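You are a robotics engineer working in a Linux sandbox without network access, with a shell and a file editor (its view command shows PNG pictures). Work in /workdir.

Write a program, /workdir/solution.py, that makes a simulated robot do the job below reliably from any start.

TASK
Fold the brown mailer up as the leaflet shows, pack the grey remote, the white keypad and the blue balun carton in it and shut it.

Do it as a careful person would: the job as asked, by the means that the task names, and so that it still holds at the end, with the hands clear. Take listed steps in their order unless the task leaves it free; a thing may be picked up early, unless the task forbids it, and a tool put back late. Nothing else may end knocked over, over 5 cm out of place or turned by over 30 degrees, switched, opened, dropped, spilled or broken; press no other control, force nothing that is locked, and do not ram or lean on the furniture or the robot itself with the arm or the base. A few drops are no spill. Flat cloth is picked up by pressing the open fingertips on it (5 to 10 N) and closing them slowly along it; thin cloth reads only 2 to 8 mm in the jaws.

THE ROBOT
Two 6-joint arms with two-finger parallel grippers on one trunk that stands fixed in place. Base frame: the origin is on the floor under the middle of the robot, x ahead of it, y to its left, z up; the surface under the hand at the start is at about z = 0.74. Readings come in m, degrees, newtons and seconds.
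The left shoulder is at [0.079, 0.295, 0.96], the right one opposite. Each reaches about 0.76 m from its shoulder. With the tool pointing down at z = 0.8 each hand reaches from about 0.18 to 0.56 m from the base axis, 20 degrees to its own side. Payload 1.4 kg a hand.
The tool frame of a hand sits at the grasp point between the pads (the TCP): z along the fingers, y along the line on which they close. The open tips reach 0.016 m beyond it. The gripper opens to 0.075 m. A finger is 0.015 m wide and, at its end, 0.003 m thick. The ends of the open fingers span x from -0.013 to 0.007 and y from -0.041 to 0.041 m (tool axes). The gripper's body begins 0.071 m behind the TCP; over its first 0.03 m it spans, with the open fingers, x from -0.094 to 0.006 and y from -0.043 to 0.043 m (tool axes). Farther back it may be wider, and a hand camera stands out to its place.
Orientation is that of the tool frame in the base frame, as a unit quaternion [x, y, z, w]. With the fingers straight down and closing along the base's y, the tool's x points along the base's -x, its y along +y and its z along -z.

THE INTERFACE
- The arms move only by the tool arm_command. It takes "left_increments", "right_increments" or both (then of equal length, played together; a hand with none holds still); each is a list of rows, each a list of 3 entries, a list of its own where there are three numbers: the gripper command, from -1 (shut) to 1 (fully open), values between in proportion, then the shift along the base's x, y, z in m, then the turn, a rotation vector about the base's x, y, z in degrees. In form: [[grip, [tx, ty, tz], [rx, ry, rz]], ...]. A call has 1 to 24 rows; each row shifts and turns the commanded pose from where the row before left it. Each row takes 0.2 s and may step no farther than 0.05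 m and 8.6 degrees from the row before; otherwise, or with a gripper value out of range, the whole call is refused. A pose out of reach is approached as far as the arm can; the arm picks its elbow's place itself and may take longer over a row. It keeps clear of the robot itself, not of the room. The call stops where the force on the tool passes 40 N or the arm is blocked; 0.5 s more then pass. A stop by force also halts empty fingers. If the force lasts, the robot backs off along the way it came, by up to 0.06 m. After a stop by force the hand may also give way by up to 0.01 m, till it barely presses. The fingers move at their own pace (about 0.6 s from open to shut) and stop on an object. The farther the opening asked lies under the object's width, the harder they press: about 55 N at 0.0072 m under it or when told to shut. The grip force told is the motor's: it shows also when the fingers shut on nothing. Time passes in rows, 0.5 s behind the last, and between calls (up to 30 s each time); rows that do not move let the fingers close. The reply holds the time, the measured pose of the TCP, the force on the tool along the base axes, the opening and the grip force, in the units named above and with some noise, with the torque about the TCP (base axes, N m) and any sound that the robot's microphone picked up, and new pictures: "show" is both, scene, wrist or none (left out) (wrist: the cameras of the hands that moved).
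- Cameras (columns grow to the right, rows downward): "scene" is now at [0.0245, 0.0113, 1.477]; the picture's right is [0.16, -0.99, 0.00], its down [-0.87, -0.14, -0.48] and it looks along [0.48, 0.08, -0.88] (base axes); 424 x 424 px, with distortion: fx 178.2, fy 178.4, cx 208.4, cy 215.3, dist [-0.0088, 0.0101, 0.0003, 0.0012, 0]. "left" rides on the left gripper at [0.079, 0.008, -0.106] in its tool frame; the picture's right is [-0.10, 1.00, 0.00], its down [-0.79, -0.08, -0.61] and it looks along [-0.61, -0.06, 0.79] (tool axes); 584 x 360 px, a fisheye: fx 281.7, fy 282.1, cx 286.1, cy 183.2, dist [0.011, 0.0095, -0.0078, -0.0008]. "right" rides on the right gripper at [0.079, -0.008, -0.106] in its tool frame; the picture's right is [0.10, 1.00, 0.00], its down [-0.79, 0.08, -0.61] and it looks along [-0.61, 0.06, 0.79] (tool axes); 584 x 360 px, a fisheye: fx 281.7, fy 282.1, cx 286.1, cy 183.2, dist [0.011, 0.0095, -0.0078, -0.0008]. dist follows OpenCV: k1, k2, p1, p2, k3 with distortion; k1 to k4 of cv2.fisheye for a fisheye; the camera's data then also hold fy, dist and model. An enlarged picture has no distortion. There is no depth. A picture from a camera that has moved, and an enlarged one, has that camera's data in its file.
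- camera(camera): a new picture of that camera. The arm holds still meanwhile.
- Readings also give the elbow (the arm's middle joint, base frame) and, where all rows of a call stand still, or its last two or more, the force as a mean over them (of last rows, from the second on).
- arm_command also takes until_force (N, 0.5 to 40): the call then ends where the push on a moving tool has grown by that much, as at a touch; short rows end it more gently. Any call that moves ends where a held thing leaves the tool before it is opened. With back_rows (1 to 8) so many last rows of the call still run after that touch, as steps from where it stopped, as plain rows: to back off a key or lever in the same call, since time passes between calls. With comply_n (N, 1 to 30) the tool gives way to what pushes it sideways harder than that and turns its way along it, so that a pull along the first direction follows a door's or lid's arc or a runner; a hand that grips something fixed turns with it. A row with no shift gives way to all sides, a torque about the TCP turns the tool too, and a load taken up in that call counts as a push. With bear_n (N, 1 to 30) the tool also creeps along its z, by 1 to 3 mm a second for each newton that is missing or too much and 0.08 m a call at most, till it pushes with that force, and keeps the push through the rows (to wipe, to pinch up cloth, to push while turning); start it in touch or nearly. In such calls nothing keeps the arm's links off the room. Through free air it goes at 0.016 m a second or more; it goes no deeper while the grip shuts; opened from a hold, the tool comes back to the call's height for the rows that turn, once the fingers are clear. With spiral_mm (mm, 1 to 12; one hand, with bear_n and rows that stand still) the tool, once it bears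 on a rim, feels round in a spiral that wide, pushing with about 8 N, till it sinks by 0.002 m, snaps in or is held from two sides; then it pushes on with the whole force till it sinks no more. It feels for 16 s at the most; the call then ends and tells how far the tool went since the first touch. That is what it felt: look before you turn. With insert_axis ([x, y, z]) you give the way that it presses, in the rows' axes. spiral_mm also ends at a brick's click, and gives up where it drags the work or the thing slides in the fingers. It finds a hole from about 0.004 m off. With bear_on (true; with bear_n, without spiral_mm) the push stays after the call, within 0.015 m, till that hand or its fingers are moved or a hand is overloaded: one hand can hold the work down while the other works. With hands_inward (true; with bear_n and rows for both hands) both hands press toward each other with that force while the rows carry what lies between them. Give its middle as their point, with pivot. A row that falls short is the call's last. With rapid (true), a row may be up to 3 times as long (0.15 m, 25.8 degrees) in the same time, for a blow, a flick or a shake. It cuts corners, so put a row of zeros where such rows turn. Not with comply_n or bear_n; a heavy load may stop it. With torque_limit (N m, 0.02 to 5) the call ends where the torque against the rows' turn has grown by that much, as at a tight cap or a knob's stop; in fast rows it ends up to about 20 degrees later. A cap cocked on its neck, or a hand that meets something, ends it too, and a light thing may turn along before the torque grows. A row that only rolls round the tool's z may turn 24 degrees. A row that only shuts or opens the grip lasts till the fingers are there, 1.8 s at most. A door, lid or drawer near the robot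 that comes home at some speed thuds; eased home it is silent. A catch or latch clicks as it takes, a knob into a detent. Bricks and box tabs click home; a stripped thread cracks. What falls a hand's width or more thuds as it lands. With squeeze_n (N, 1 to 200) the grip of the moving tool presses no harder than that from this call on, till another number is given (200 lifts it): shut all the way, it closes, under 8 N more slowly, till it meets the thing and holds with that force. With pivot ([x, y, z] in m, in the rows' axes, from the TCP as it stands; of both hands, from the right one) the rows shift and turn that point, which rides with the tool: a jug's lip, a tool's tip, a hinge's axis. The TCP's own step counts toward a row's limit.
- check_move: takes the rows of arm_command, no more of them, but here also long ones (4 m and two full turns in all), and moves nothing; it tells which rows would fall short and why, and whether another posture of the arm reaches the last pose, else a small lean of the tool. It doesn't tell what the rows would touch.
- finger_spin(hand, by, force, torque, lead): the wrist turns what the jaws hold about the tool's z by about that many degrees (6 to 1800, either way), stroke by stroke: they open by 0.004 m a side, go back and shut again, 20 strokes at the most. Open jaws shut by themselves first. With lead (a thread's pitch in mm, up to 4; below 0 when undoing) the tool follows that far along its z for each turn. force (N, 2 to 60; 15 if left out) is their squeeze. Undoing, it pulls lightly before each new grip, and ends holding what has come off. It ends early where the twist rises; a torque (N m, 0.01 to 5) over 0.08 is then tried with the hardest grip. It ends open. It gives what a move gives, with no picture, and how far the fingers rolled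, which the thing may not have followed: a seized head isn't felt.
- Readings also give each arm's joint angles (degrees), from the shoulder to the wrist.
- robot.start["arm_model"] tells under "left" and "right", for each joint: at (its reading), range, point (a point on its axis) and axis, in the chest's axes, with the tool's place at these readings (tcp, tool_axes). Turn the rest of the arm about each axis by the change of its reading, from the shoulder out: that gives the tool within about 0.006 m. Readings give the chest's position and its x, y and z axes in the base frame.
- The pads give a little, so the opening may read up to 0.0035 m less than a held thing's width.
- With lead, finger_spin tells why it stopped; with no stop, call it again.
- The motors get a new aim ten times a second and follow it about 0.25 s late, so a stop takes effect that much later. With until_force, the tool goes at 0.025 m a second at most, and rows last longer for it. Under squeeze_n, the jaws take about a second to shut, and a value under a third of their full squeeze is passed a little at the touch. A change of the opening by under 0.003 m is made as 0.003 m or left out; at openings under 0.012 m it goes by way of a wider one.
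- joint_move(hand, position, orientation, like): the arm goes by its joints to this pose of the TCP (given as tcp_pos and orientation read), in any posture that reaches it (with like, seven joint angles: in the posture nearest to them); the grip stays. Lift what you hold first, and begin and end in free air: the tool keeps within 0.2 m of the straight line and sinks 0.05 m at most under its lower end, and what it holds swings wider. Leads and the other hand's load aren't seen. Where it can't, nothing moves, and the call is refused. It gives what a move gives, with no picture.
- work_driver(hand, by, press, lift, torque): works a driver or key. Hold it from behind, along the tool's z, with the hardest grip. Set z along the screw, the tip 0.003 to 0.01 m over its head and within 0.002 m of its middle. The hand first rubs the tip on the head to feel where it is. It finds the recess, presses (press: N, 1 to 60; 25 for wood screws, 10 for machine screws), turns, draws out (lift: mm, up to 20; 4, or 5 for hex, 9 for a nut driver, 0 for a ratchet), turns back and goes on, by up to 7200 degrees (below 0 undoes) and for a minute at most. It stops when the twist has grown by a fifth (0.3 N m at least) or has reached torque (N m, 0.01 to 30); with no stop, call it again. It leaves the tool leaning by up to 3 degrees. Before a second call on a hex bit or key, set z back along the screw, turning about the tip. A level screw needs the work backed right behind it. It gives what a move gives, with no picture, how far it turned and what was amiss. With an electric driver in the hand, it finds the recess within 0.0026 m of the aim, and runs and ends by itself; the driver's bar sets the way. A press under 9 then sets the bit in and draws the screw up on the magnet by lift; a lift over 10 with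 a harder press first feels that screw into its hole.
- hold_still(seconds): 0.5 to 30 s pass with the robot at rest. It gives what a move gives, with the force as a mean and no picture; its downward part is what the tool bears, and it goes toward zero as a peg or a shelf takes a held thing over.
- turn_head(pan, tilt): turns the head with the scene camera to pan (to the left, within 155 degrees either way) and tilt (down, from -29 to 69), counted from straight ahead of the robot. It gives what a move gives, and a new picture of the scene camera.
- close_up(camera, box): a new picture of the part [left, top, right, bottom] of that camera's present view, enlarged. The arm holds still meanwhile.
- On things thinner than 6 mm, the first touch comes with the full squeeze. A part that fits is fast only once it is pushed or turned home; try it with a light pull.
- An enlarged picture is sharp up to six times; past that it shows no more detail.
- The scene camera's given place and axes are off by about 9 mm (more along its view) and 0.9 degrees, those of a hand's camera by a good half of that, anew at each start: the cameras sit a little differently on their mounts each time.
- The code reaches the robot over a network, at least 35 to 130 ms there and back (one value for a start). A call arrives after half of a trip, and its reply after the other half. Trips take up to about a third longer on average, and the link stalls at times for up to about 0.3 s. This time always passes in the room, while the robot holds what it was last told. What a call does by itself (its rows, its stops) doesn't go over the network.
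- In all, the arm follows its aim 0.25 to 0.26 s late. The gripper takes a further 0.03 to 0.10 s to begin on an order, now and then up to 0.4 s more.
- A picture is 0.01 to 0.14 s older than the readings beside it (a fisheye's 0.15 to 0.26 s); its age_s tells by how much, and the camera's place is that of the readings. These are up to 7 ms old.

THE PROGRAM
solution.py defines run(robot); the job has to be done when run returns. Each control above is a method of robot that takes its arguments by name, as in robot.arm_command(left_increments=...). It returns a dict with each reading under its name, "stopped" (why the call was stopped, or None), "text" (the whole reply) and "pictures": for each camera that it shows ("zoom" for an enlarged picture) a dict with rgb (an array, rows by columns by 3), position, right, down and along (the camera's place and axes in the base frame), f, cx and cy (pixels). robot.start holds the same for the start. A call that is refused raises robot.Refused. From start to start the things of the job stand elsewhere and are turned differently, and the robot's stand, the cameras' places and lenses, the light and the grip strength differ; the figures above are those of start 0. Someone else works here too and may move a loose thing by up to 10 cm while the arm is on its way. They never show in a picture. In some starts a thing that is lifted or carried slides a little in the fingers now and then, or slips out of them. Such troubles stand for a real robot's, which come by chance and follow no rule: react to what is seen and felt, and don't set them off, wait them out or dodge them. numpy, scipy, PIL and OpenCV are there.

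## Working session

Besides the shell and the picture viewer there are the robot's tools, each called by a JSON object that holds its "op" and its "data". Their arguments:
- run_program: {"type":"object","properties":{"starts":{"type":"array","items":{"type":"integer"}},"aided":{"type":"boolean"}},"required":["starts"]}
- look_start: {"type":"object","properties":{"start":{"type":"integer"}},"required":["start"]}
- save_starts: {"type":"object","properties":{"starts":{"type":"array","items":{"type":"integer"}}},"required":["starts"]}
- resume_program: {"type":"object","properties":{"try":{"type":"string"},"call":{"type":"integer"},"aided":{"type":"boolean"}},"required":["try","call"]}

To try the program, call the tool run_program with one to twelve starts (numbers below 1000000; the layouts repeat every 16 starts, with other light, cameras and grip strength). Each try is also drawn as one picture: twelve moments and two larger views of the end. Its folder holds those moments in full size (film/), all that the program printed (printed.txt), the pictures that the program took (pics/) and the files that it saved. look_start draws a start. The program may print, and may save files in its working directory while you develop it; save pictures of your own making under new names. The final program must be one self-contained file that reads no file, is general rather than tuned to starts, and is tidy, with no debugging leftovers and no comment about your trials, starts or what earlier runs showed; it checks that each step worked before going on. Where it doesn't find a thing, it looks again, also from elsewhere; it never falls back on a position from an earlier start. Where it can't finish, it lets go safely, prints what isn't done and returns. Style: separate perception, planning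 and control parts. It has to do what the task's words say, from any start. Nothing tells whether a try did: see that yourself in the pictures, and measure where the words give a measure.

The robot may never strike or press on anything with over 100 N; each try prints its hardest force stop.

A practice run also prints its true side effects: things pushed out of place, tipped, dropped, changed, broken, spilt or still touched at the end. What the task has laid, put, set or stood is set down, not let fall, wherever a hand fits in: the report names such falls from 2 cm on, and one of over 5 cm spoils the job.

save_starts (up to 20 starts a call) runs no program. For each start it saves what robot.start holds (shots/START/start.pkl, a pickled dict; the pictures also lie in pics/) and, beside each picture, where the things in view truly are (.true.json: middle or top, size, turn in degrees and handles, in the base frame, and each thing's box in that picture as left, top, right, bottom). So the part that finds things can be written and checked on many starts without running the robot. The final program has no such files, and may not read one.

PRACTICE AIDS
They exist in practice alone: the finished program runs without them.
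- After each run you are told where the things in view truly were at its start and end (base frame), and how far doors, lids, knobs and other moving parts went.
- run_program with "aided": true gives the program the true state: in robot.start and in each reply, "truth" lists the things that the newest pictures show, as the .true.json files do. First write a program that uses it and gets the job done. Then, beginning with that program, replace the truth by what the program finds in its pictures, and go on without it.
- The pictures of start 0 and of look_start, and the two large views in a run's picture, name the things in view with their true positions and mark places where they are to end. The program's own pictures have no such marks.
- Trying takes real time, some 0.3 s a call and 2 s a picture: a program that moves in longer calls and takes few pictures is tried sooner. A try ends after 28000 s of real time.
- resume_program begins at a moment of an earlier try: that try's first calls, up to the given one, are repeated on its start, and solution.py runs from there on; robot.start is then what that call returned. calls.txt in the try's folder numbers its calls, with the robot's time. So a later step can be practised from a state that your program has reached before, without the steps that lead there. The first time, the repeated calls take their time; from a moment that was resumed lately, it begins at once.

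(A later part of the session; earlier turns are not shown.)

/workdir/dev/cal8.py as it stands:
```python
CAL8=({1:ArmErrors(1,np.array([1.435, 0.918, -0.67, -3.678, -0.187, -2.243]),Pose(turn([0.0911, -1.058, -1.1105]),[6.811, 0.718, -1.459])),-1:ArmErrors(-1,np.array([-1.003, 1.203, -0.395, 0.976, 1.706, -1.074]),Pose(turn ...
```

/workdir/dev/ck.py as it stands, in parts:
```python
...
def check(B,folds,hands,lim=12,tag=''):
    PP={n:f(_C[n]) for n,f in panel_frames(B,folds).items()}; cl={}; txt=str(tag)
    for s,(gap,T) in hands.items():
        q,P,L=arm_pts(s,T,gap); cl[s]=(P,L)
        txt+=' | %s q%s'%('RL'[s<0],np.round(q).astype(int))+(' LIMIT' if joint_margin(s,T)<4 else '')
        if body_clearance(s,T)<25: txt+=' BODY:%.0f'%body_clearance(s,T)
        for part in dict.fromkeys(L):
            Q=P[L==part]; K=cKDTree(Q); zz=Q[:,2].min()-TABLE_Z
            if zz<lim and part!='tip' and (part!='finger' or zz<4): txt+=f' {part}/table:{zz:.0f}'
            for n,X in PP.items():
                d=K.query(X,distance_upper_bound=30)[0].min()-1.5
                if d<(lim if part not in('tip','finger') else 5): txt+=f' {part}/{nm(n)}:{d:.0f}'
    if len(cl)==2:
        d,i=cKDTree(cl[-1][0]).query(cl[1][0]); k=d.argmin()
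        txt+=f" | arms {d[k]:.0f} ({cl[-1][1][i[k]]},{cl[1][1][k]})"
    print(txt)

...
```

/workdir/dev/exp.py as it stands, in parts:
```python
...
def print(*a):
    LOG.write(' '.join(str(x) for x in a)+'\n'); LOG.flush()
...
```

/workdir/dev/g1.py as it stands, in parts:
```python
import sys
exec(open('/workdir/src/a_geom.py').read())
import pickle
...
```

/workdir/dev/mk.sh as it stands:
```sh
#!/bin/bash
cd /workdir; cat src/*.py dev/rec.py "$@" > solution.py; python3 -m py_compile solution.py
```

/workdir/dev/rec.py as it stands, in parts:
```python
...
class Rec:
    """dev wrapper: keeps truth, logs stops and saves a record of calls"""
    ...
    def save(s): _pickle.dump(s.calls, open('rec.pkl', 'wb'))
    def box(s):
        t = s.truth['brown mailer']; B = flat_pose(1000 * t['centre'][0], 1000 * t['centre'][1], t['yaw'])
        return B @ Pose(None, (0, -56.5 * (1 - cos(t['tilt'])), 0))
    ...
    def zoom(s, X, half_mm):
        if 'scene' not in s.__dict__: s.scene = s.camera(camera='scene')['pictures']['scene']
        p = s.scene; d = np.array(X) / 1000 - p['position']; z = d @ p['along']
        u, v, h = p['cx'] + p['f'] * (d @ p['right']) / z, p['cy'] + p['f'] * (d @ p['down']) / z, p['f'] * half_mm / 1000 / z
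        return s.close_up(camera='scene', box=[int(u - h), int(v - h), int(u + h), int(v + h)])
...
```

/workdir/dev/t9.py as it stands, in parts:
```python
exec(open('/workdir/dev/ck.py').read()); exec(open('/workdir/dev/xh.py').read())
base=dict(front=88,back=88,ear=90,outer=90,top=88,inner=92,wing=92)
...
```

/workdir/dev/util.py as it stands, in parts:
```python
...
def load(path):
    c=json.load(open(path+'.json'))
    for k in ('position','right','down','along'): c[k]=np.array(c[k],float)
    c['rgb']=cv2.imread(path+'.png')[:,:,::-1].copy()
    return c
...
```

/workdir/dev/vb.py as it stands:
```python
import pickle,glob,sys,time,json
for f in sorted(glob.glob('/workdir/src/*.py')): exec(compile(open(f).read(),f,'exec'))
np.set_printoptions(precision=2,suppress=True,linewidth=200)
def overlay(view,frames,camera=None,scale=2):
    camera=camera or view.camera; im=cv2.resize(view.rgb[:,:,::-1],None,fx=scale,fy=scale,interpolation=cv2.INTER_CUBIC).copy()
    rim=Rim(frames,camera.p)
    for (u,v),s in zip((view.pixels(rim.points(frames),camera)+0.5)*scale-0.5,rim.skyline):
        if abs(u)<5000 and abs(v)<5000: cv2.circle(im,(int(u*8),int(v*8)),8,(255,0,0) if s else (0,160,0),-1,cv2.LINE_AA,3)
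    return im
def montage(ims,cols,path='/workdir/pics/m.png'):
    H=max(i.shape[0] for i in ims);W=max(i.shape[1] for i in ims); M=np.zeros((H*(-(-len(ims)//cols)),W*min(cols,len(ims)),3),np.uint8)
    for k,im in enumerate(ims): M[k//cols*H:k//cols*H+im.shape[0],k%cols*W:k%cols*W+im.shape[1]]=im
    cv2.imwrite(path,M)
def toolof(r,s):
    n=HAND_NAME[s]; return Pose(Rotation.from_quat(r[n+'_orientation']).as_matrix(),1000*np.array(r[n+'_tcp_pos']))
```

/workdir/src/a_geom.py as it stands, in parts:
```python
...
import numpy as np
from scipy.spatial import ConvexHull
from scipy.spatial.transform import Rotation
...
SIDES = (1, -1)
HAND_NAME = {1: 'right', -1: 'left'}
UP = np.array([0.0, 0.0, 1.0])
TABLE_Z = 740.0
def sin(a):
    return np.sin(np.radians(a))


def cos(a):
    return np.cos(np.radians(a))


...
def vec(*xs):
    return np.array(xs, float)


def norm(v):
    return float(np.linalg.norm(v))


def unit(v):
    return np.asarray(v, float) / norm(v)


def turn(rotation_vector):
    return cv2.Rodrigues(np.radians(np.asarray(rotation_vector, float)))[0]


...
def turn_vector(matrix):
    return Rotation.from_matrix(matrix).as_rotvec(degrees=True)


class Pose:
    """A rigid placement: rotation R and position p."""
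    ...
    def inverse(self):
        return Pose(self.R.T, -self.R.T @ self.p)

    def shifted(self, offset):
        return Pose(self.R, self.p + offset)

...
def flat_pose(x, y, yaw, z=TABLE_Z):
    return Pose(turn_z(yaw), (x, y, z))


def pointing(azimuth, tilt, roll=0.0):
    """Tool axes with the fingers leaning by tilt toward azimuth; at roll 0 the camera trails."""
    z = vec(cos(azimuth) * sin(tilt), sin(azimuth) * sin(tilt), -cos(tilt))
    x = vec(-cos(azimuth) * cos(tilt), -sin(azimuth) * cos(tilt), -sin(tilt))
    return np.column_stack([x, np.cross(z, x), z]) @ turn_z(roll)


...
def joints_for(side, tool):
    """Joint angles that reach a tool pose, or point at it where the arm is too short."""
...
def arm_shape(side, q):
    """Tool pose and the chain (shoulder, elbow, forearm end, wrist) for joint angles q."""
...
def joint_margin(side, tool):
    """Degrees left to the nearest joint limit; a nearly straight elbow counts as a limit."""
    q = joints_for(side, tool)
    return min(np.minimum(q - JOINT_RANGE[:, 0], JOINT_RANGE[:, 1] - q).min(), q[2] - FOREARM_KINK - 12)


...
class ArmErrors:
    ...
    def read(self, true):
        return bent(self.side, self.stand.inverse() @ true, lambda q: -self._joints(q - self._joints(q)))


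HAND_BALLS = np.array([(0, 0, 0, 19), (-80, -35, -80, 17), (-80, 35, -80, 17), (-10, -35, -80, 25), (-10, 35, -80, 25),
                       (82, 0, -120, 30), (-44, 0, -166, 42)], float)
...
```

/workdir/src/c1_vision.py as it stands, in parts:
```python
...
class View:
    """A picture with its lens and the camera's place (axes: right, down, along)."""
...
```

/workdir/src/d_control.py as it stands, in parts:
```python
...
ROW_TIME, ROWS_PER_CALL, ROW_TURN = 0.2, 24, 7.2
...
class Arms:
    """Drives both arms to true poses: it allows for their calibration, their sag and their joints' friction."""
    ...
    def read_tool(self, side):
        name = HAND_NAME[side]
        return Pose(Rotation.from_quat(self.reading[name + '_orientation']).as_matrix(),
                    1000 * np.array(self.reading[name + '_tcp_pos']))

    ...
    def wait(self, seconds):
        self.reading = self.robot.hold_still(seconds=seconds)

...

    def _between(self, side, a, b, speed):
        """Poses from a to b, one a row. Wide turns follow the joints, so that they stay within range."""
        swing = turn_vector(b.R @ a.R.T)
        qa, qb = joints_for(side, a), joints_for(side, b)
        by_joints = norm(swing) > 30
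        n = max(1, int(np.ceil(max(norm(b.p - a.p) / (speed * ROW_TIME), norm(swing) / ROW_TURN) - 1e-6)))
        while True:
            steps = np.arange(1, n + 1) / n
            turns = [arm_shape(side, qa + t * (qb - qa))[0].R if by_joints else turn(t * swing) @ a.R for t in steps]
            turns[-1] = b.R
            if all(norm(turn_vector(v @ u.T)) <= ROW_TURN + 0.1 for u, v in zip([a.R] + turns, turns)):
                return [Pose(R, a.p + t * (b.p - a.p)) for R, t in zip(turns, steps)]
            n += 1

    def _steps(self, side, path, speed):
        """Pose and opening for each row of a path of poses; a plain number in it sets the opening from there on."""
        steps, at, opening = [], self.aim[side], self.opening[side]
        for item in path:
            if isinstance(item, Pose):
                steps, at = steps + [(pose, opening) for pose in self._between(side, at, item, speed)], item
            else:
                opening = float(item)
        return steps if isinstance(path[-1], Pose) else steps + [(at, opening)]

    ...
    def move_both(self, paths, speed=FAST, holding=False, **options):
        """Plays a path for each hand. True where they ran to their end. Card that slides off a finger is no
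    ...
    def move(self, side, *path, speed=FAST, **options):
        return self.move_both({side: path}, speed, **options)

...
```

```bash
cd /workdir; d=$(ls -d runs/051*); awk '/^import pickle as _pickle/{f=1} f' $d/solution.py | tail -n +47 | cut -c1-260; cat $d/log.txt | cut -c1-200 | head -30; cat dev/v7.py dev/v8.py | cut -c1-250 | head -50
```

```text
def run(robot):
    global r,A
    r=Rec(robot); A=Arms(r)
    try: body()
    finally: r.save()
DOWN=pointing(0,0,0)
def park(*sides): A.move_both({s:[Pose(DOWN,(300,-330*s,930))] for s in sides or SIDES})
def hold(s,X,R=None,gap=40,F=22,over=110):
    B=r.box(); R=pointing(90,0,0) if R is None else R
    A.move(s,gap,at(B,(X[0],X[1],over),R),at(B,(X[0],X[1],25),R)); A.settle(s,3,tries=1)
    A.touch(s,45); A.bear(s,F); rep(s,'hold')
def release(s,up=100): A.shift(s,UP*up,speed=FAST)
def drag(goal,F=4):
    for k in range(8):
        B=r.box(); c=B((0,20,0)); d=goal((0,20,0))-c; a=wrap(goal.yaw-B.yaw)
        if norm(d)<8 and abs(a)<2: break
        f=min(1,50/max(abs(a),1)); a*=f/0.75; d=d*f/0.75
        P=lambda s,t,z: Pose(DOWN,c+d*t+turn_z(a*(t-0.5))@vec(0,-s*85,0)+UP*z)
        A.move_both({s:[0,P(s,0,70),P(s,0,36)] for s in SIDES})
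        for s in SIDES: A.touch(s,40)
        z={s:A.aim[s].p[2]-TABLE_Z for s in SIDES}
        A.follow_both({s:[A.aim[s]]*2+[P(s,t,z[s]) for t in (0.33,0.67,1)] for s in SIDES},speed=80,bear_n=F)
        dbg(A.force(1),A.force(-1))
        A.follow_both({s:[A.aim[s].shifted(UP*50)] for s in SIDES},speed=FAST); r.show('drag %s %.0f'%(d,a))


def lift_edge(s,X,az,roll,r0,tilt=8,F=8,gap=75,angles=(10,),over=60,verbose=False):
    B=r.box(); R=pointing(az,tilt,roll); d=vec(cos(az),sin(az),0); tip=(0,np.sign(R[:,1]@d)*-gap/2,TIP); X=vec(*X,0)
    L=lambda: B.inverse()(A.tool(s)(tip))
    A.move(s,gap,at(B,X-11*d+UP*over,R,tip)); A.move(s,at(B,X-11*d+UP*14,R,tip))
    A.touch(s,32,force=9); t0=L(); T=Pose(B.R@R,A.tool(s)(tip)-B.R@R@tip)
    A.follow(s,leaning(s,T,-4*UP,tip),leaning(s,T.shifted(B.R@d*18),B.R@(3*d-4*UP),tip),speed=25); t1=L()
    T=Pose(B.R@R,A.tool(s)(tip)-B.R@R@tip); T.p[2]=min(T.p[2],(B(t0)-B.R@R@tip)[2])
    A.follow(s,leaning(s,T,B.R@(F*d-4*UP),tip),speed=30); t2=L(); f=B.R.T@A.force(s); out=[]
    for a in angles:
        radial=d*cos(a)-UP*sin(a); X=r0*(d-radial)
        A.follow(s,leaning(s,T.shifted(B.R@X),B.R@(F*radial+1.5*UP),tip),speed=30); sink=(L()-t2-X)@radial
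        out.append('%d:%.0f(%.1f)'%(a,max(r.ang.values()),sink))
        if sink>6: break
    dbg('edge tilt',tilt,'F',F,t0,t1,t2,'F',f,*out)
    return sink<=6
def lift_ear(s,e,to=50):
    B=r.box()
    for tilt,F in ((6,9),(9,10),(3,10),(7,11)):
        ok=lift_edge(s,(s*146.5,e*85),90+90*s,90*s,52,tilt,F,angles=(8,16,24,32,40),over=70)
        if ok: A.wait(4)
        A.shift(s,B.R@vec(s*50,0,20),speed=FAST); r.show('let go')
        if ok: return
    raise Setback('ear')
def sled(s,e,y,az,tilt=66,x1=78,to=50,gap=75):
    B=r.box(); R=pointing(az,tilt,90*s); tip=(0,-np.sign(R[2,1])*gap/2,TIP)
    A.move(s,gap,at(B,(s*175,e*y,45),R,tip)); A.move(s,at(B,(s*160,e*y,16),R,tip)); rep(s,'ready',tip)
    A.touch(s,35,9); rep(s,'touch',tip); z0=B.inverse()(A.tool(s)(tip))[2]
    for x in (130,105,95,85,x1):
        A.follow(s,leaning(s,at(B,(s*x,e*y,z0),R,tip),B.R@vec(-2*s,0,-1),tip),speed=30); rep(s,x,tip); r.show()
    r.zoom(B((120*s,80*e,0)),120); r0=y-56.5
    for th in (15,30,to):
        A.follow(s,leaning(s,at(B,(s*x1,e*(56.5+r0*cos(th)),z0+r0*sin(th)-2),R,tip),B.R@(4*vec(0,-e*sin(th),cos(th))),tip),speed=30); rep(s,th,tip); r.show()
    r.zoom(B((120*s,80*e,0)),120); A.wait(8)
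    A.shift(s,B.R@vec(s*90,0,10),speed=100); r.show('out')
def lean(R,ax,ay): return turn((0,ay,0))@turn((ax,0,0))@R
def fold_front(to,start=15,x=72):
    B=r.box(); s=1
    def P(th,r0=47,F=0,dz=0):
        gap=np.interp(th,(60,148),(55,35)); R=lean(pointing(90,0,-90),np.interp(th,(60,148),(15,0)),20); tip=(0,gap/2,TIP)
        T=at(B,(x,-56.5-r0*cos(th)-2*sin(th),1.5+r0*sin(th)-2*cos(th)+dz),R,tip)
        return gap,leaning(s,T,B.R@vec(0,sin(th),cos(th))*F,tip)
    A.move(s,*P(10,75,0,90)); A.move(s,*P(10,75))
    for th in [a for a in (15,30,50,70,90,110,130) if start<=a<to]+[to]:
        A.follow(s,*P(th,F=5*(th>15)),speed=50); rep(s,th,(0,A.opening[s]/2,TIP)); r.show()
    for k in range(3): A.wait(5); r.show()
    r.zoom(B((0,-30,30)),160)
    A.follow(s,P(to-25)[1],P(to-50)[1],P(to-75)[1],P(to-85,80)[1],P(to-85,80,0,50)[1],speed=100); r.show('out'); A.wait(10); r.show()
def peel(s,X,d,R,r0,F,angles,gap=75,over=60,speed=60):
    B=r.box(); d=vec(*d,0); tip=(0,np.sign(R[:,1]@d)*-gap/2,TIP); X=vec(*X,0)
    L=lambda: B.inverse()(A.tool(s)(tip))
    A.move(s,gap,at(B,X-11*d+UP*over,R,tip)); A.move(s,at(B,X-11*d+UP*14,R,tip))
    A.touch(s,32,force=9); t0=L(); T=Pose(B.R@R,A.tool(s)(tip)-B.R@R@tip)
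    A.follow(s,leaning(s,T,-4*UP,tip),leaning(s,T.shifted(B.R@d*18),B.R@(3*d-4*UP),tip),speed=25); t1=L()
    T=Pose(B.R@R,A.tool(s)(tip)-B.R@R@tip); T.p[2]=min(T.p[2],(B(t0)-B.R@R@tip)[2])
    path=[leaning(s,T,B.R@(F*d-4*UP),tip)]*2
    for a in angles:
        radial=d*cos(a)-UP*sin(a); X=r0*(d-radial)
        path.append(leaning(s,T.shifted(B.R@X),B.R@(F*radial+1.0*UP),tip))
    A.follow(s,*path,speed=speed); sink=(L()-t1-X)@radial
    dbg('peel F',F,t0,t1,L(),'sink',sink); r.show()
    return sink<=10
def front_pose(B,th,r0=47,F=0,dz=0,x=72):
    s=1; gap=np.interp(th,(60,148),(55,35)); R=lean(pointing(90,0,-90),np.interp(th,(25,45,60,148),(50,35,20,0)),20); tip=(0,gap/2,TIP)
    T=at(B,(x,-56.5-r0*cos(th)-2*sin(th),1.5+r0*sin(th)-2*cos(th)+dz),R,tip)
    return gap,leaning(s,T,B.R@vec(0,sin(th),cos(th))*F,tip)
def fold_front2(to=148):
    B=r.box(); s=1; P=lambda *a: front_pose(B,*a)
    g,T=P(22,45)
    A.move(s,g,T.shifted(B.R@vec(0,-45,40)),T.shifted(B.R@vec(0,-45,0))); A.move(s,T,speed=SLOW); rep(s,'under',(0,g/2,TIP)); r.show()
    A.follow(s,*P(28,45,3)); r.show()
    release(-1,60); hold(-1,(-45,18),lean(pointing(70,0,0),0,-15),gap=0,F=28,over=60); r.show(); r.zoom(B((0,-30,30)),200)
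    B=r.box()
    for th in (35,50,70,90,110,130,to):
        A.follow(s,*P(th,47,5),speed=50); rep(s,th,(0,A.opening[s]/2,TIP)); r.show()
    for k in range(2): A.wait(5); r.show()
    r.zoom(B((0,-30,30)),160)
    A.follow(s,P(to-25)[1],P(to-50)[1],P(to-75)[1],P(to-85,80)[1],P(to-85,80,0,50)[1],speed=100); r.show('out'); A.wait(10); r.show()
def blend(R0,R1,t): return turn(np.clip(t,0,1)*turn_vector(R1@R0.T))@R0
def front_pose(B,th,r0=47,F=0,dz=0,x=72):
    s=1; gap=np.interp(th,(60,148),(55,35)); tip=(0,gap/2,TIP)
    R=blend(pointing(105,50,-90),lean(pointing(90,0,-90),np.interp(th,(70,148),(20,0)),20),(th-10)/60)
    T=at(B,(x,-56.5-r0*cos(th)-2*sin(th),1.5+r0*sin(th)-2*cos(th)+dz),R,tip)
    return gap,leaning(s,T,B.R@vec(0,sin(th),cos(th))*F,tip)
def fold_front2(to=148):
    B=r.box(); s=1; P=lambda *a: front_pose(B,*a)
    g,T=P(0,32,0,14,62); back=B.R@vec(cos(105),sin(105),0)*-38
    A.move(s,g,T.shifted(back+UP*50),T.shifted(back)); A.move(s,T,speed=SLOW); A.touch(s,30,9); rep(s,'under',(0,g/2,TIP)); r.show()
    release(-1,60); hold(-1,(-45,18),lean(pointing(70,0,0),0,-15),gap=0,F=28,over=60); r.show()
    B=r.box()
    for th,r0 in ((10,33),(25,38),(45,44),(70,47),(90,47),(110,47),(130,47),(to,47)):
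        A.follow(s,*P(th,r0,5),speed=50); rep(s,th,(0,A.opening[s]/2,TIP)); r.show()
    for k in range(2): A.wait(5); r.show()
    r.zoom(B((0,-30,30)),160)
    A.follow(s,P(to-25)[1],P(to-50)[1],P(to-75)[1],P(to-78,85)[1],P(to-78,85,0,50)[1],speed=100); r.show('out'); A.wait(10); r.show()
def drag(goal,F=4):
    for k in range(8):
        B=r.box(); c=B((0,20,0)); d=goal((0,20,0))-c; a=wrap(goal.yaw-B.yaw)
        if norm(d)<9 and abs(a)<3: break
        f=min(1,50/max(abs(a),1)); a*=f; d=d*f
        P=lambda s,t,z: Pose(DOWN,c+d*t+turn_z(a*(t-0.5))@vec(0,-s*85,0)+UP*z)
        A.move_both({s:[0,P(s,0,70),P(s,0,36)] for s in SIDES})
        for s in SIDES: A.touch(s,40)
        A.follow_both({s:[A.aim[s]]*2 for s in SIDES},bear_n=F)
        z={s:A.aim[s].p[2]-TABLE_Z for s in SIDES}; off={s:A.tool(s).p-P(s,0,z[s]).p for s in SIDES}
        A.follow_both({s:[P(s,t,z[s]) for t in (0.33,0.67,1)] for s in SIDES},speed=80,bear_n=F)
        for j in range(2):
            e={s:(P(s,1,0).p+off[s]-A.tool(s).p)*vec(1,1,0) for s in SIDES}; dbg('  lag',e[1],e[-1])
            A.follow_both({s:[A.aim[s].shifted(e[s])] for s in SIDES},speed=80,bear_n=F)
        A.follow_both({s:[A.aim[s].shifted(UP*5+(A.tool(s).p-A.aim[s].p)*vec(0.7,0.7,0)),A.tool(s).shifted(UP*50)] for s in SIDES},speed=FAST); r.show('drag %s %.0f'%(d,a))
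def back_pose(B,th,F=0,r0=132,x=-112,more=0):
    az,tilt,d=[np.interp(th,(16,40,70,100,145),v) for v in ((15,5,-20,-25,-20),(52,52,52,50,45),(30,22,6,5,5))]; d+=more
    T=at(B,(x,56.5+r0*cos(th)+d*sin(th),r0*sin(th)-d*cos(th)),pointing(az,tilt,-90))
    return leaning(-1,T,B.R@vec(0,-sin(th),cos(th))*F)
def fold_back():
    s=-1; release(-1,80); park(-1)
    hold(1,(30,-8),lean(pointing(180,0,0),10,8),gap=0,F=24,over=110); B=r.box(); P=lambda *a,**k: back_pose(B,*a,**k)
    A.move(s,0,P(16,x=-165).shifted(UP*80),P(16,x=-165)); A.move(s,P(16),speed=SLOW); r.show('under'); rep(s,'')
    for th in (30,45,60,75,90,100):
        A.follow(s,P(th,2.5),speed=80); rep(s,th); r.show()
    A.wait(6); r.zoom(B((0,30,60)),200)
    A.follow(s,P(80),P(60),P(48),speed=100); r.show('back off')
    release(1,110); hold(1,(185,0),lean(pointing(90,0,0),18,20),gap=0,F=24,over=110); B=r.box()
    for th in (60,75,90,105,120,135,147):
        A.follow(s,P(th,2.5),speed=80); rep(s,th); r.show()
    A.wait(10); r.show(); r.zoom(B((0,0,60)),200)
    A.follow(s,P(125),P(105),P(85),P(75),P(75,x=-190),speed=100); r.show('out'); A.wait(5); r.show()
def hold(s,X,R=None,gap=0,F=22,over=110):
    B=r.box(); R=pointing(90,0,0) if R is None else R
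    A.move(s,gap,at(B,(X[0],X[1],over),R),at(B,(X[0],X[1],25),R)); A.settle(s,3,tries=1)
    A.touch(s,45,9); T=A.tool(s); T=Pose(B.R@R,T((0,0,TIP))-B.R@R@(0,0,TIP))
    A.follow(s,leaning(s,T,-UP*F*0.5),leaning(s,T,-UP*F),speed=30); rep(s,'lean')
    A.follow(s,*[A.aim[s]]*2,bear_n=(F-3)*-R[2,2],bear_on=True); rep(s,'hold'); r.show()
def jaws(z,y):
    z=unit(z); y=unit(y-z*(y@z)); return np.column_stack([np.cross(y,z),y,z])
def lid_pose(B,th,F=0,r0=122,x=-68,gap=60,low=0):
    n=vec(0,-sin(th),cos(th)); z=pointing(np.interp(th,(16,60,100),(12,-5,-12)),60,0)[:,2]; R=jaws(z,-n)
    d=max(2,-(z@n)/z[0]*(87+x))+low; tip=(0,gap/2,TIP)
    return leaning(-1,at(B,vec(x,56.5+r0*cos(th),r0*sin(th))-n*d,R,tip),B.R@n*F,tip)
def back_pose(B,th,F=0,r0=118,x=-72,more=0):
    az,tilt,d=[np.interp(th,(55,75,100,145),v) for v in ((-22,-28,-25,-20),(58,55,50,45),(8,5,5,5))]; d+=more
    T=at(B,(x,56.5+r0*cos(th)+d*sin(th),r0*sin(th)-d*cos(th)),pointing(az,tilt,-90))
    return leaning(-1,T,B.R@vec(0,-sin(th),cos(th))*F)
def fold_back():
    s=-1; release(-1,80); park(-1)
    hold(1,(30,-8),lean(pointing(180,0,0),10,8),gap=0,F=24,over=110); B=r.box(); P=lambda *a,**k: lid_pose(B,*a,**k)
    A.move(s,60,P(16,x=-165,low=18).shifted(UP*80),P(16,x=-165,low=18)); A.move(s,P(16,x=-110,low=18),P(16,1),speed=SLOW); r.show('under')
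    for th in (30,45,60,75,90,100):
        A.follow(s,P(th,2.5),speed=80); rep(s,th); r.show()
    A.wait(6); r.zoom(B((0,30,60)),200)
    A.follow(s,P(80),P(60),P(50),P(50,x=-180),speed=100); r.show('back off')
    release(1,110); hold(1,(185,0),lean(pointing(90,0,0),18,20),gap=0,F=24,over=110); B=r.box(); P=lambda *a,**k: back_pose(B,*a,**k)
    A.move(s,0,P(50,x=-180,more=10),P(50,more=10))
    for th in (60,75,90,105,120,135,145):
        A.follow(s,P(th,2.5),speed=80); rep(s,th); r.show()
    A.wait(10); r.show(); r.zoom(B((0,0,60)),200)
    A.follow(s,P(125),P(105),P(85),P(75),P(75,x=-190),speed=100); r.show('out'); A.wait(5); r.show()
def mir(s,R): return np.diag([s,1,1])@R@np.diag([1,s,1])
def sat(B,s,X,R,tip=(0,0,TIP),F=None):
    tip=vec(*tip)*(1,s,1); T=at(B,vec(*X)*(s,1,1),mir(s,R),tip)
    return T if F is None else leaning(s,T,B.R@(vec(*F)*(s,1,1)),tip)
def carry_box(goal):
    B=r.box(); R=pointing(180,0,0); P=lambda B,z: at(B,(30,-62,z),R)
    A.move(1,40,P(B,130),P(B,90)); A.move(1,P(B,36),speed=SLOW); A.follow(1,0,squeeze_n=20); r.show('pinched')
    A.follow(1,P(goal,36),speed=80); A.settle(1); r.show('carried')
    A.follow(1,40,squeeze_n=200); A.shift(1,UP*100,speed=FAST); r.show('let go')
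def hold_base(s): hold(s,(50*s,-14),mir(-s,lean(pointing(90,0,0),20,-10)),F=24,over=110)
def ear_pose(B,s,e,ph,W=84,rho=36,F=0,d=6):
    up=vec(0,e*cos(W),sin(W)); inn=vec(0,-e*sin(W),cos(W)); ex=vec(1,0,0); n=inn*cos(ph)-ex*sin(ph)
    X=vec(94.8,e*56.5,1.5)+25*up+rho*(ex*cos(ph)+inn*sin(ph))-d*n
    R=pointing(np.interp(ph,(0,60,100,148),(190,160,132,120)),np.interp(ph,(0,148),(50,40)),90) if e>0 else lean(pointing(15,0,0),np.interp(ph,(0,90,148),(20,5,-8)),20)
    return sat(B,s,X,R,F=F*n)
def fold_ear(s,e,to=148):
    B=r.box(); P=lambda *a,**k: ear_pose(B,s,e,*a,**k)
    if e>0: A.move(s,0,P(-15,rho=85).shifted(UP*70),P(-15,rho=85),P(-10,d=12))
    else: A.move(s,0,P(-10,d=12).shifted(UP*70),P(-10,d=12))
    for ph in (30,60,90,120,to):
        A.follow(s,P(ph-15,F=2.5),P(ph,F=2.5),speed=80); r.show(ph)
    rep(s,'end'); A.wait(10); r.show()
    A.follow(s,P(120),P(95),P(75),P(60),P(60,rho=80),P(60,rho=80).shifted(UP*60),speed=100); r.show('out')
def side_R(lean_in,toward=18): return lean(pointing(90,0,0),toward,lean_in)
def raise_side(s):
    B=r.box()
    for tilt,F in ((7,9),(4,10),(8,12)):
        ok=peel(s,(s*237,0),(-s,0),mir(s,pointing(180,tilt,90)),68,F,angles=(4,10,20,35,50,65),over=60,speed=50)
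        if ok: A.wait(4); r.show()
        A.follow(s,A.aim[s].shifted(UP*20),A.aim[s].shifted(UP*20+B.R@vec(s*60,0,0)),speed=FAST); r.show('let go')
        if ok: break
    B=r.box()
    def P(th,r0,gap,lean_in,toward,F=0): return gap,sat(B,s,(168+r0*cos(th)+2*sin(th),-15,3+r0*sin(th)),side_R(lean_in,toward),(0,-gap/2,TIP),F=vec(-sin(th),0,cos(th))*F)
    A.move(s,*P(5,85,50,45,0)); A.move(s,*P(5,50,50,45,0),speed=SLOW); r.show('under')
    A.follow(s,*P(30,45,50,35,5,1),*P(60,42,40,20,12,1),*P(85,40,20,5,18,1)); r.show('up'); A.follow(s,*P(88,40,0,2,18),squeeze_n=30); r.show('pinched %.1f'%A.gap(s))
    def Q(th): return sat(B,s,(98.3+70*cos(th)-8*th/90,-15-8*th/90,3+70*sin(th)+40),side_R(-th/6,18),F=vec(-sin(th),0,cos(th))*2.5+UP*1)
    for th in (20,45,70,92): A.follow(s,Q(th-10),Q(th)); rep(s,th); r.show()
    A.wait(10); r.show(); r.zoom(B((s*90,0,60)),150)
    A.follow(s,Q(75),Q(60)); A.follow(s,60,squeeze_n=200); A.shift(s,UP*50+B.R@vec(s*30,-20,0),speed=100); A.wait(2); r.show('out')
POSES={1: [([-27.2, 164.6, 24.3], [364.0, -211.0, 830.0]), ([-47.3, 139.8, 20.5], [346.0, -94.0, 924.0]), ([-34.7, 159.9, 3.0], [319.0, -120.0, 891.0]), ([-21.1, 167.3, -2.9], [303.0, -115.0, 894.0]), ([40.0, 172.6, 2.0], [328.0, -170.0, 923.0]), ([-32.9, 163.
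def body():
    park(); out=[]
    r.zoom((420,-50,740),330); out.append(dict(side=0,pic=r.zoom((420,-50,740),330)['pictures']['zoom']))
    for s in SIDES:
        for rv,p in POSES[s]:
            A.move(s,75,Pose(turn(rv),p)); A.wait(1.5); x=r.camera(camera=HAND_NAME[s])
            out.append(dict(side=s,pic=x['pictures'][HAND_NAME[s]],r={k:v for k,v in A.reading.items() if k not in('pictures','truth','text')},aim=(A.aim[s].R,A.aim[s].p)))
        park(s)
    _pickle.dump(out,open('cal.pkl','wb'))
exec(open('/workdir/dev/v3.py').read().split('for s in SIDES:\n    for c')[0]+open('/workdir/dev/v3.py').read().split('.camera).p)\n')[1].split('for s in SIDES:')[0])
data=[]
for d,c in zip(D,C):
    s=d['side']
    if s:
        T=toolof(d['r'],s); q=joints_for(s,T); data.append((s,q,grav(s,q),Pose(c[0],c[1])@nudged(MN[s],MX[s]).inverse(),toolof(d['r'],s).inverse()@View(d['pic']).camera))
for s in SIDES: print(np.mean([x[4].p for x in data if x[0]==s],0),np.std([x[4].p for x in data if x[0]==s],0))
def fit(train,common,arm,gr,mnt=0.01,js=(1,1,1,2.5,2.5,2.5),verbose=True):
    def res(x,rows):
        out=[]
        for s,q,g,t,_ in rows:
            k=int(s<0); y=x[12+18*k:30+18*k]; ch=Pose(None,(0,0,960)); sh=Pose(None,shoulder(s))
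            c=nudged(ch,x[:6])@ch.inverse()@nudged(sh,y[6:12])@sh.inverse()@arm_shape(s,q+y[:6]+x[6:12]*g)[0]; c=nudged(c,y[12:18])
            out.append(np.r_[t((0,0,16))-c((0,0,16)),turn_vector(t.R@c.R.T)*3])
        return np.array(out)
    u=vec(5,5,5,.7,.7,.7); sp=np.r_[u*common,vec(1,.2,.2,1,1,1)*gr,js,u*arm,u*mnt,js,u*arm,u*mnt]
    x,sd=solve(lambda x:res(x,train).ravel()/0.6,np.zeros(48),sp,rounds=4,soft=10); e=res(x,data)
    print('n',len(train),common,arm,gr,mnt,'tip rms',np.sqrt((e[:,:3]**2).mean(0)),'max %.1f'%np.linalg.norm(e[:,:3],axis=1).max(),'rot',np.sqrt((e[:,3:]**2).mean(0))/3)
    if verbose: print('  base',x[:6],'grav',x[6:12]); print('  R',x[12:30]); print('  L',x[30:])
fit(data,1,.001,1); fit(data,1,.001,.001); fit(data,1,1,1); fit(data,1,.001,1,0.4); fit(data,1,.5,1,0.2)
for n in (22,11,7,5): fit(data[1::n],1,.5,1,0.1,verbose=False); fit(data[1::n],1,.01,1,0.1,verbose=False)
exec(open('/workdir/dev/vb.py').read())
rng=np.random.default_rng(0)
for s in SIDES:
    q=vec(20,20,90,40,70,30); P=vec(3,20,16); F=vec(1,2,3); b=arm_shape(s,q)[0]
    print(joint_torques(s,q,P,F)/(np.array([arm_shape(s,q+0.001*e)[0](P)-b(P) for e in np.eye(6)])@F/1000/np.radians(0.001)))
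D=pickle.load(open('/workdir/runs/051_start8/cal.pkl','rb')); B=flat_pose(404,-56,-81); t=time.time()
S=[(d['side'],toolof(d['r'],d['side']),View(d['pic'])) for d in D[1:]]
L=[locate_camera(v,B) for s,T,v in S]
for sub in (slice(1,None,4),slice(0,None,1)):
    t=time.time(); sg=[(s,T,v,l[1]) for (s,T,v),l in zip(S,L)][sub]
    mounts={s:locate_mount([x[2] for x in sg if x[0]==s],[x[1].inverse()@x[2].camera for x in sg if x[0]==s][0]) for s in SIDES}
    arms,blank,err=fit_arms(sg,mounts,B); print(len(sg),blank.p,blank.yaw,err,time.time()-t,{s:(arms[s].offsets,mounts[s].p) for s in SIDES})
    e=np.array([(B.inverse()@l[0]@mounts[s].inverse())((0,0,16))-(blank.inverse()@arms[s].true(T))((0,0,16)) for (s,T,v),l in zip(S,L)]); print(np.sqrt((e**2).mean(0)),np.abs(e).max(0))
    print((arms[1].read(arms[1].true(S[0][1])).inverse()@S[0][1]).p)
G=B@blank.inverse(); cam,_=locate_camera(View(D[0]['pic']),B); f=lambda P:'Pose(turn(%s),%s)'%(np.round(turn_vector(P.R),4).tolist(),np.round(P.p,3).tolist())
txt='CAL8=({%s},{%s},%s)\n'%(','.join('%d:ArmErrors(%d,np.array(%s),%s)'%(s,s,np.round(arms[s].offsets,3).tolist(),f(G@arms[s].stand)) for s in SIDES),','.join('%d:%s'%(s,f(mounts[s])) for s in SIDES),f(View(D[0]['pic']).camera.inverse()@cam))
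open('/workdir/dev/cal8.py','w').write(txt); print(txt)
```

```bash
cd /workdir; git init -q 2>/dev/null; printf 'runs/\nshots/\npics/\nstart0/\n__pycache__/\n' > .gitignore; git add -A >/dev/null 2>&1; git commit -qm "experiments" 2>&1 | tail -1
mv src/d_control.py src/e_control.py
python3 - <<'EOF'
import re
p='/workdir/src/a_geom.py'; s=open(p).read()
i=s.index('HAND_BALLS =')
s=s[:i]+'''FINGER_BALLS = np.array([(0, 2, 8, 9), (-10, 4, -12, 15), (-8, 8, -38, 16), (-38, 6, -42, 16), (-70, 6, -60, 16)], float)
PALM_BALLS = np.array([(x, y, -80, 17) for x in (-80, -45, -10) for y in (-35, 35)]
                      + [(-45, 0, -105, 33), (35, 0, -125, 14), (82, 0, -120, 28), (-44, 0, -166, 42)], float)


def arm_balls(side, tool, gap=0.0):
    """Balls (middle and radius) that cover the fingers, the hand, the wrist's motor and the forearm."""
    q = joints_for(side, tool)
    _, elbow, bend, wrist = arm_shape(side, q)[1]
    finger = FINGER_BALLS + (0, gap / 2, 0, 0)
    hand = np.vstack([finger, finger * (1, -1, 1, 1), PALM_BALLS])
    motor = wrist - 45 * np.cross(vec(-sin(side * q[0]), cos(side * q[0]), 0), unit(wrist - bend))
    arm = [(*motor, 40)] + [(*(bend + t * (elbow - bend)), 42) for t in (0, 0.25, 0.5, 0.75, 1)]
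    return np.vstack([np.column_stack([tool(hand[:, :3]), hand[:, 3]]), arm])


def body_clearance(balls):
    """Room between an arm's balls and the robot's own plate and shoulders."""
    x, y, z, radius = balls[:-3].T
    plate = np.stack([x - 170, z - 868], -1)
    plate = np.linalg.norm(np.maximum(plate, 0), axis=-1) + np.minimum(plate.max(-1), 0)
    shoulders = np.linalg.norm([x - 15, np.abs(y) - 300, np.maximum(z - 950, 0)], axis=0) - 111
    return (np.minimum(plate, shoulders) - radius).min()


def between(side, a, b, stride, swing_stride):
    """Poses from a to b in even steps. Wide turns follow the joints, so that they stay within range."""
    swing = turn_vector(b.R @ a.R.T)
    qa, qb = joints_for(side, a), joints_for(side, b)
    n = max(1, int(np.ceil(max(norm(b.p - a.p) / stride, norm(swing) / swing_stride) - 1e-6)))
    while True:
        steps = np.arange(1, n + 1) / n
        turns = [arm_shape(side, qa + t * (qb - qa))[0].R if norm(swing) > 30 else turn(t * swing) @ a.R for t in steps]
        turns[-1] = b.R
        widest = max(norm(turn_vector(v @ u.T)) for u, v in zip([a.R] + turns, turns))
        if widest <= swing_stride + 0.1 or n > 80:
            return [Pose(R, a.p + t * (b.p - a.p)) for R, t in zip(turns, steps)]
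        n += 1
'''
s=s.replace('from scipy.spatial import ConvexHull','from scipy.spatial import ConvexHull, cKDTree')
open(p,'w').write(s)
p='/workdir/src/e_control.py'; s=open(p).read()
i=s.index('    def _between'); j=s.index('    def _steps')
s=s[:i]+s[j:]
s=s.replace("self._between(side, at, item, speed)","between(side, at, item, speed * ROW_TIME, ROW_TURN)")
open(p,'w').write(s)
p='/workdir/dev/ck.py'; s=open(p).read()
s=s.replace("if body_clearance(s,T)<25: txt+=' BODY:%.0f'%body_clearance(s,T)","bc=body_clearance(arm_balls(s,T,gap))\n        if bc<25: txt+=' BODY:%.0f'%bc")
open(p,'w').write(s)
EOF
cat > src/d1_routes.py <<'EOF'


# ---------------------------------------------------------------------------
# Planning: ways through free air
# ---------------------------------------------------------------------------

DOWN = pointing(0, 0)
SAFE = 25.0


def rest_pose(side):
    return Pose(DOWN, (300, -330 * side, 930))


class Room:
    """What one arm has to keep clear of: the table, points of things on it, the other arm and the robot itself."""

    def __init__(self, side, gap, points, other_arm):
        self.side, self.gap, self.things, self.other_arm = side, gap, cKDTree(points), other_arm

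    def clearance(self, tool):
        balls = arm_balls(self.side, tool, self.gap)
        middles, radii = balls[:, :3], balls[:, 3]
        apart = np.linalg.norm(middles[:, None] - self.other_arm[:, :3], axis=2) - self.other_arm[:, 3]
        nearest = np.min([self.things.query(middles)[0], middles[:, 2] - TABLE_Z, apart.min(1) - 10], axis=0)
        return min((nearest - radii).min(), body_clearance(balls), 6 * joint_margin(self.side, tool))

    def route(self, start, goal):
        """Poses that lead from start to goal by the shortest way that is about as clear as its ends allow."""
        rest, outward = rest_pose(self.side), vec(-0.4, -self.side, 0.3)
        stops = [start, goal, rest]
        for end in (start, goal):
            stops += [end.shifted(70 * UP), end.shifted(-70 * end.R[:, 2]), end.shifted(90 * outward),
                      Pose(end.R, rest.p), Pose(end.R, vec(340, end.p[1], 900))]
        room = [min(SAFE, self.clearance(pose)) for pose in stops]
        ends = {0: room[0], 1: room[1]}

        def cost(i, j):
            a, b = stops[i], stops[j]
            length = norm(b.p - a.p) + 2 * norm(turn_vector(b.R @ a.R.T)) + 40
            if checked.get((i, j)) is None:
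                return length
            return length + checked[i, j]

        def crowding(i, j):
            poses = between(self.side, stops[i], stops[j], 20, 10)
            total = 0.0
            for pose in poses:
                allowed = min([SAFE] + [c + 0.2 * norm(pose.p - stops[k].p) for k, c in ends.items()])
                total += 5 * max(0.0, allowed - self.clearance(pose)) ** 2
            return total

        checked = {}
        while True:
            costs = np.array([[cost(i, j) if i != j else 0 for j in range(len(stops))] for i in range(len(stops))])
            came_from, way = dijkstra(costs, indices=0, return_predecessors=True)[1], [1]
            while way[0] != 0:
                way.insert(0, came_from[way[0]])
            fresh = [leg for leg in zip(way, way[1:]) if leg not in checked]
            if not fresh:
                return [stops[i] for i in way[1:]]
            checked.update({leg: crowding(*leg) for leg in fresh})


def viewpoints(room, mount, target, count):
    """Tool poses, as different in their joints as can be, from which a hand's camera looks at a target."""
    poses = []
    for azimuth in range(0, 360, 30):
        for tilt in (8, 22, 36, 50):
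            for roll in range(0, 360, 30):
                R = pointing(azimuth, tilt, roll)
                sight = R @ mount.R[:, 2]
                tool = Pose(R, target - 330 * sight - R @ mount.p)
                if sight[2] < -0.7 and tool.p[2] > 830 and tool.p[0] < 520 and joint_margin(room.side, tool) > 12:
                    poses += [tool] if room.clearance(tool) > 35 else []
    joints = np.array([joints_for(room.side, pose) for pose in poses]) * (2, 2, 2, 1.5, 1.5, 1)
    chosen = [np.linalg.norm(joints - joints.mean(0), axis=1).argmin()]
    while len(chosen) < count:
        chosen.append(np.linalg.norm(joints[:, None] - joints[chosen], axis=2).min(1).argmax())
    return [poses[i] for i in sorted(chosen, key=lambda i: joints[i, 5])]
EOF
sed -i 's/^from scipy.spatial import ConvexHull, cKDTree/from scipy.sparse.csgraph import dijkstra\nfrom scipy.spatial import ConvexHull, cKDTree/' src/a_geom.py
cat > dev/w2.py <<'EOF'
exec(open('/workdir/dev/vb.py').read())
L={0:(393,149,-92),4:(292,28,-104),6:(486,5,62),10:(315,-104,-94),11:(484,-174,16),14:(529,-120,36),15:(391,-139,-63)}
st=pickle.load(open('shots/8/start.pkl','rb'))
for k,l in L.items():
  for s in SIDES:
    t=time.time(); mount=toolof(st,s).inverse()@View(st['pictures'][HAND_NAME[s]]).camera
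    far=np.array([(640,y,z) for y in range(-600,-80,20) for z in range(740,1050,20)])
    room=Room(s,75,far,arm_balls(-s,Pose(DOWN,(250,480*s,950)),75)); P=viewpoints(room,mount,flat_pose(*l)((0,50,0)),6)
    Q=np.array([joints_for(s,p) for p in P]); t1=time.time()-t
    print(k,s,np.ptp(Q,axis=0).round(),[len(room.route(a,b)) for a,b in zip([rest_pose(s)]+P,P)],round(t1,1),round(time.time()-t,1))
EOF
python3 dev/w2.py
```

```text
bash: line 298: git: command not found
0 1 [ 37.  40.  80.  89.  95. 192.] [1, 1, 1, 2, 1, 1] 0.1 0.2
0 -1 [ 56.  49.  85.  87.  98. 207.] [1, 1, 1, 1, 1, 1] 0.1 0.2
4 1 [ 41.  37.  72.  67.  80. 202.] [1, 1, 1, 1, 1, 1] 0.1 0.2
4 -1 [ 56.  45.  65.  58.  97. 193.] [1, 1, 1, 1, 1, 1] 0.1 0.2
6 1 [ 43.  42.  79.  73.  96. 182.] [1, 1, 1, 1, 1, 1] 0.1 0.2
6 -1 [ 49.  43.  96.  97.  99. 190.] [1, 1, 1, 1, 1, 1] 0.1 0.2
10 1 [ 51.  54.  74.  57.  84. 198.] [1, 1, 1, 1, 1, 1] 0.1 0.2
10 -1 [ 44.  43.  94.  90.  97. 195.] [1, 1, 1, 1, 1, 1] 0.1 0.2
11 1 [ 51.  46.  92.  91.  98. 185.] [1, 1, 1, 1, 1, 1] 0.1 0.2
11 -1 [ 32.  27.  62.  67.  84. 204.] [1, 1, 1, 1, 1, 1] 0.1 0.2
14 1 [ 47.  39.  83.  84.  99. 206.] [1, 1, 1, 1, 1, 1] 0.1 0.2
14 -1 [ 40.  29.  66.  64.  95. 182.] [1, 1, 1, 1, 1, 1] 0.0 0.2
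15 1 [ 56.  50.  88.  87. 100. 201.] [1, 1, 1, 1, 1, 1] 0.1 0.2
15 -1 [ 39.  32.  77.  71.  94. 190.] [1, 1, 1, 1, 1, 1] 0.1 0.2
```

```bash
cd /workdir; cat > dev/s1.py <<'EOF'
def run(robot):
    r=Rec(robot); A=Arms(r); out=dict(cal=[]); st=robot.start
    keep=lambda x:{k:v for k,v in x.items() if k not in('pictures','truth','text')}
    mounts={s:A.read_tool(s).inverse()@View(st['pictures'][HAND_NAME[s]]).camera for s in SIDES}
    A.move_both({s:[rest_pose(s)] for s in SIDES}); x=r.turn_head(pan=0,tilt=60); out['scene']=x['pictures']['scene']; out['rest_r']=keep(x)
    out['rest']=r.close_up(camera='scene',box=[80,110,340,300])['pictures']['zoom']
    wide=lambda s:Pose(DOWN,(240,-480*s,960))
    A.move_both({s:[wide(s)] for s in SIDES}); A.wait(0.5); out['wide_r']=keep(A.reading)
    out['wide']=r.close_up(camera='scene',box=[80,80,340,340])['pictures']['zoom']
    out['truth']=dict(r.truth); B=r.box(); r.scene=out['scene']; out['blank']=r.zoom(B((0,60,0)),290)['pictures']['zoom']
    far=np.array([(640,y,z) for y in range(-600,-80,20) for z in range(740,1050,20)])
    for s in SIDES:
        room=Room(s,75,far,arm_balls(-s,wide(-s),75))
        for P in viewpoints(room,mounts[s],B((0,50,0)),6):
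            A.move(s,*room.route(A.aim[s],P)); A.wait(1.2)
            out['cal'].append(dict(side=s,r=keep(A.reading),pic=r.camera(camera=HAND_NAME[s])['pictures'][HAND_NAME[s]]))
        A.move(s,*room.route(A.aim[s],wide(s)))
    out['mounts']={s:(m.R,m.p) for s,m in mounts.items()}
    _pickle.dump(out,open('cal.pkl','wb')); r.save()
EOF
dev/mk.sh dev/s1.py
```

```text
(no output)
```

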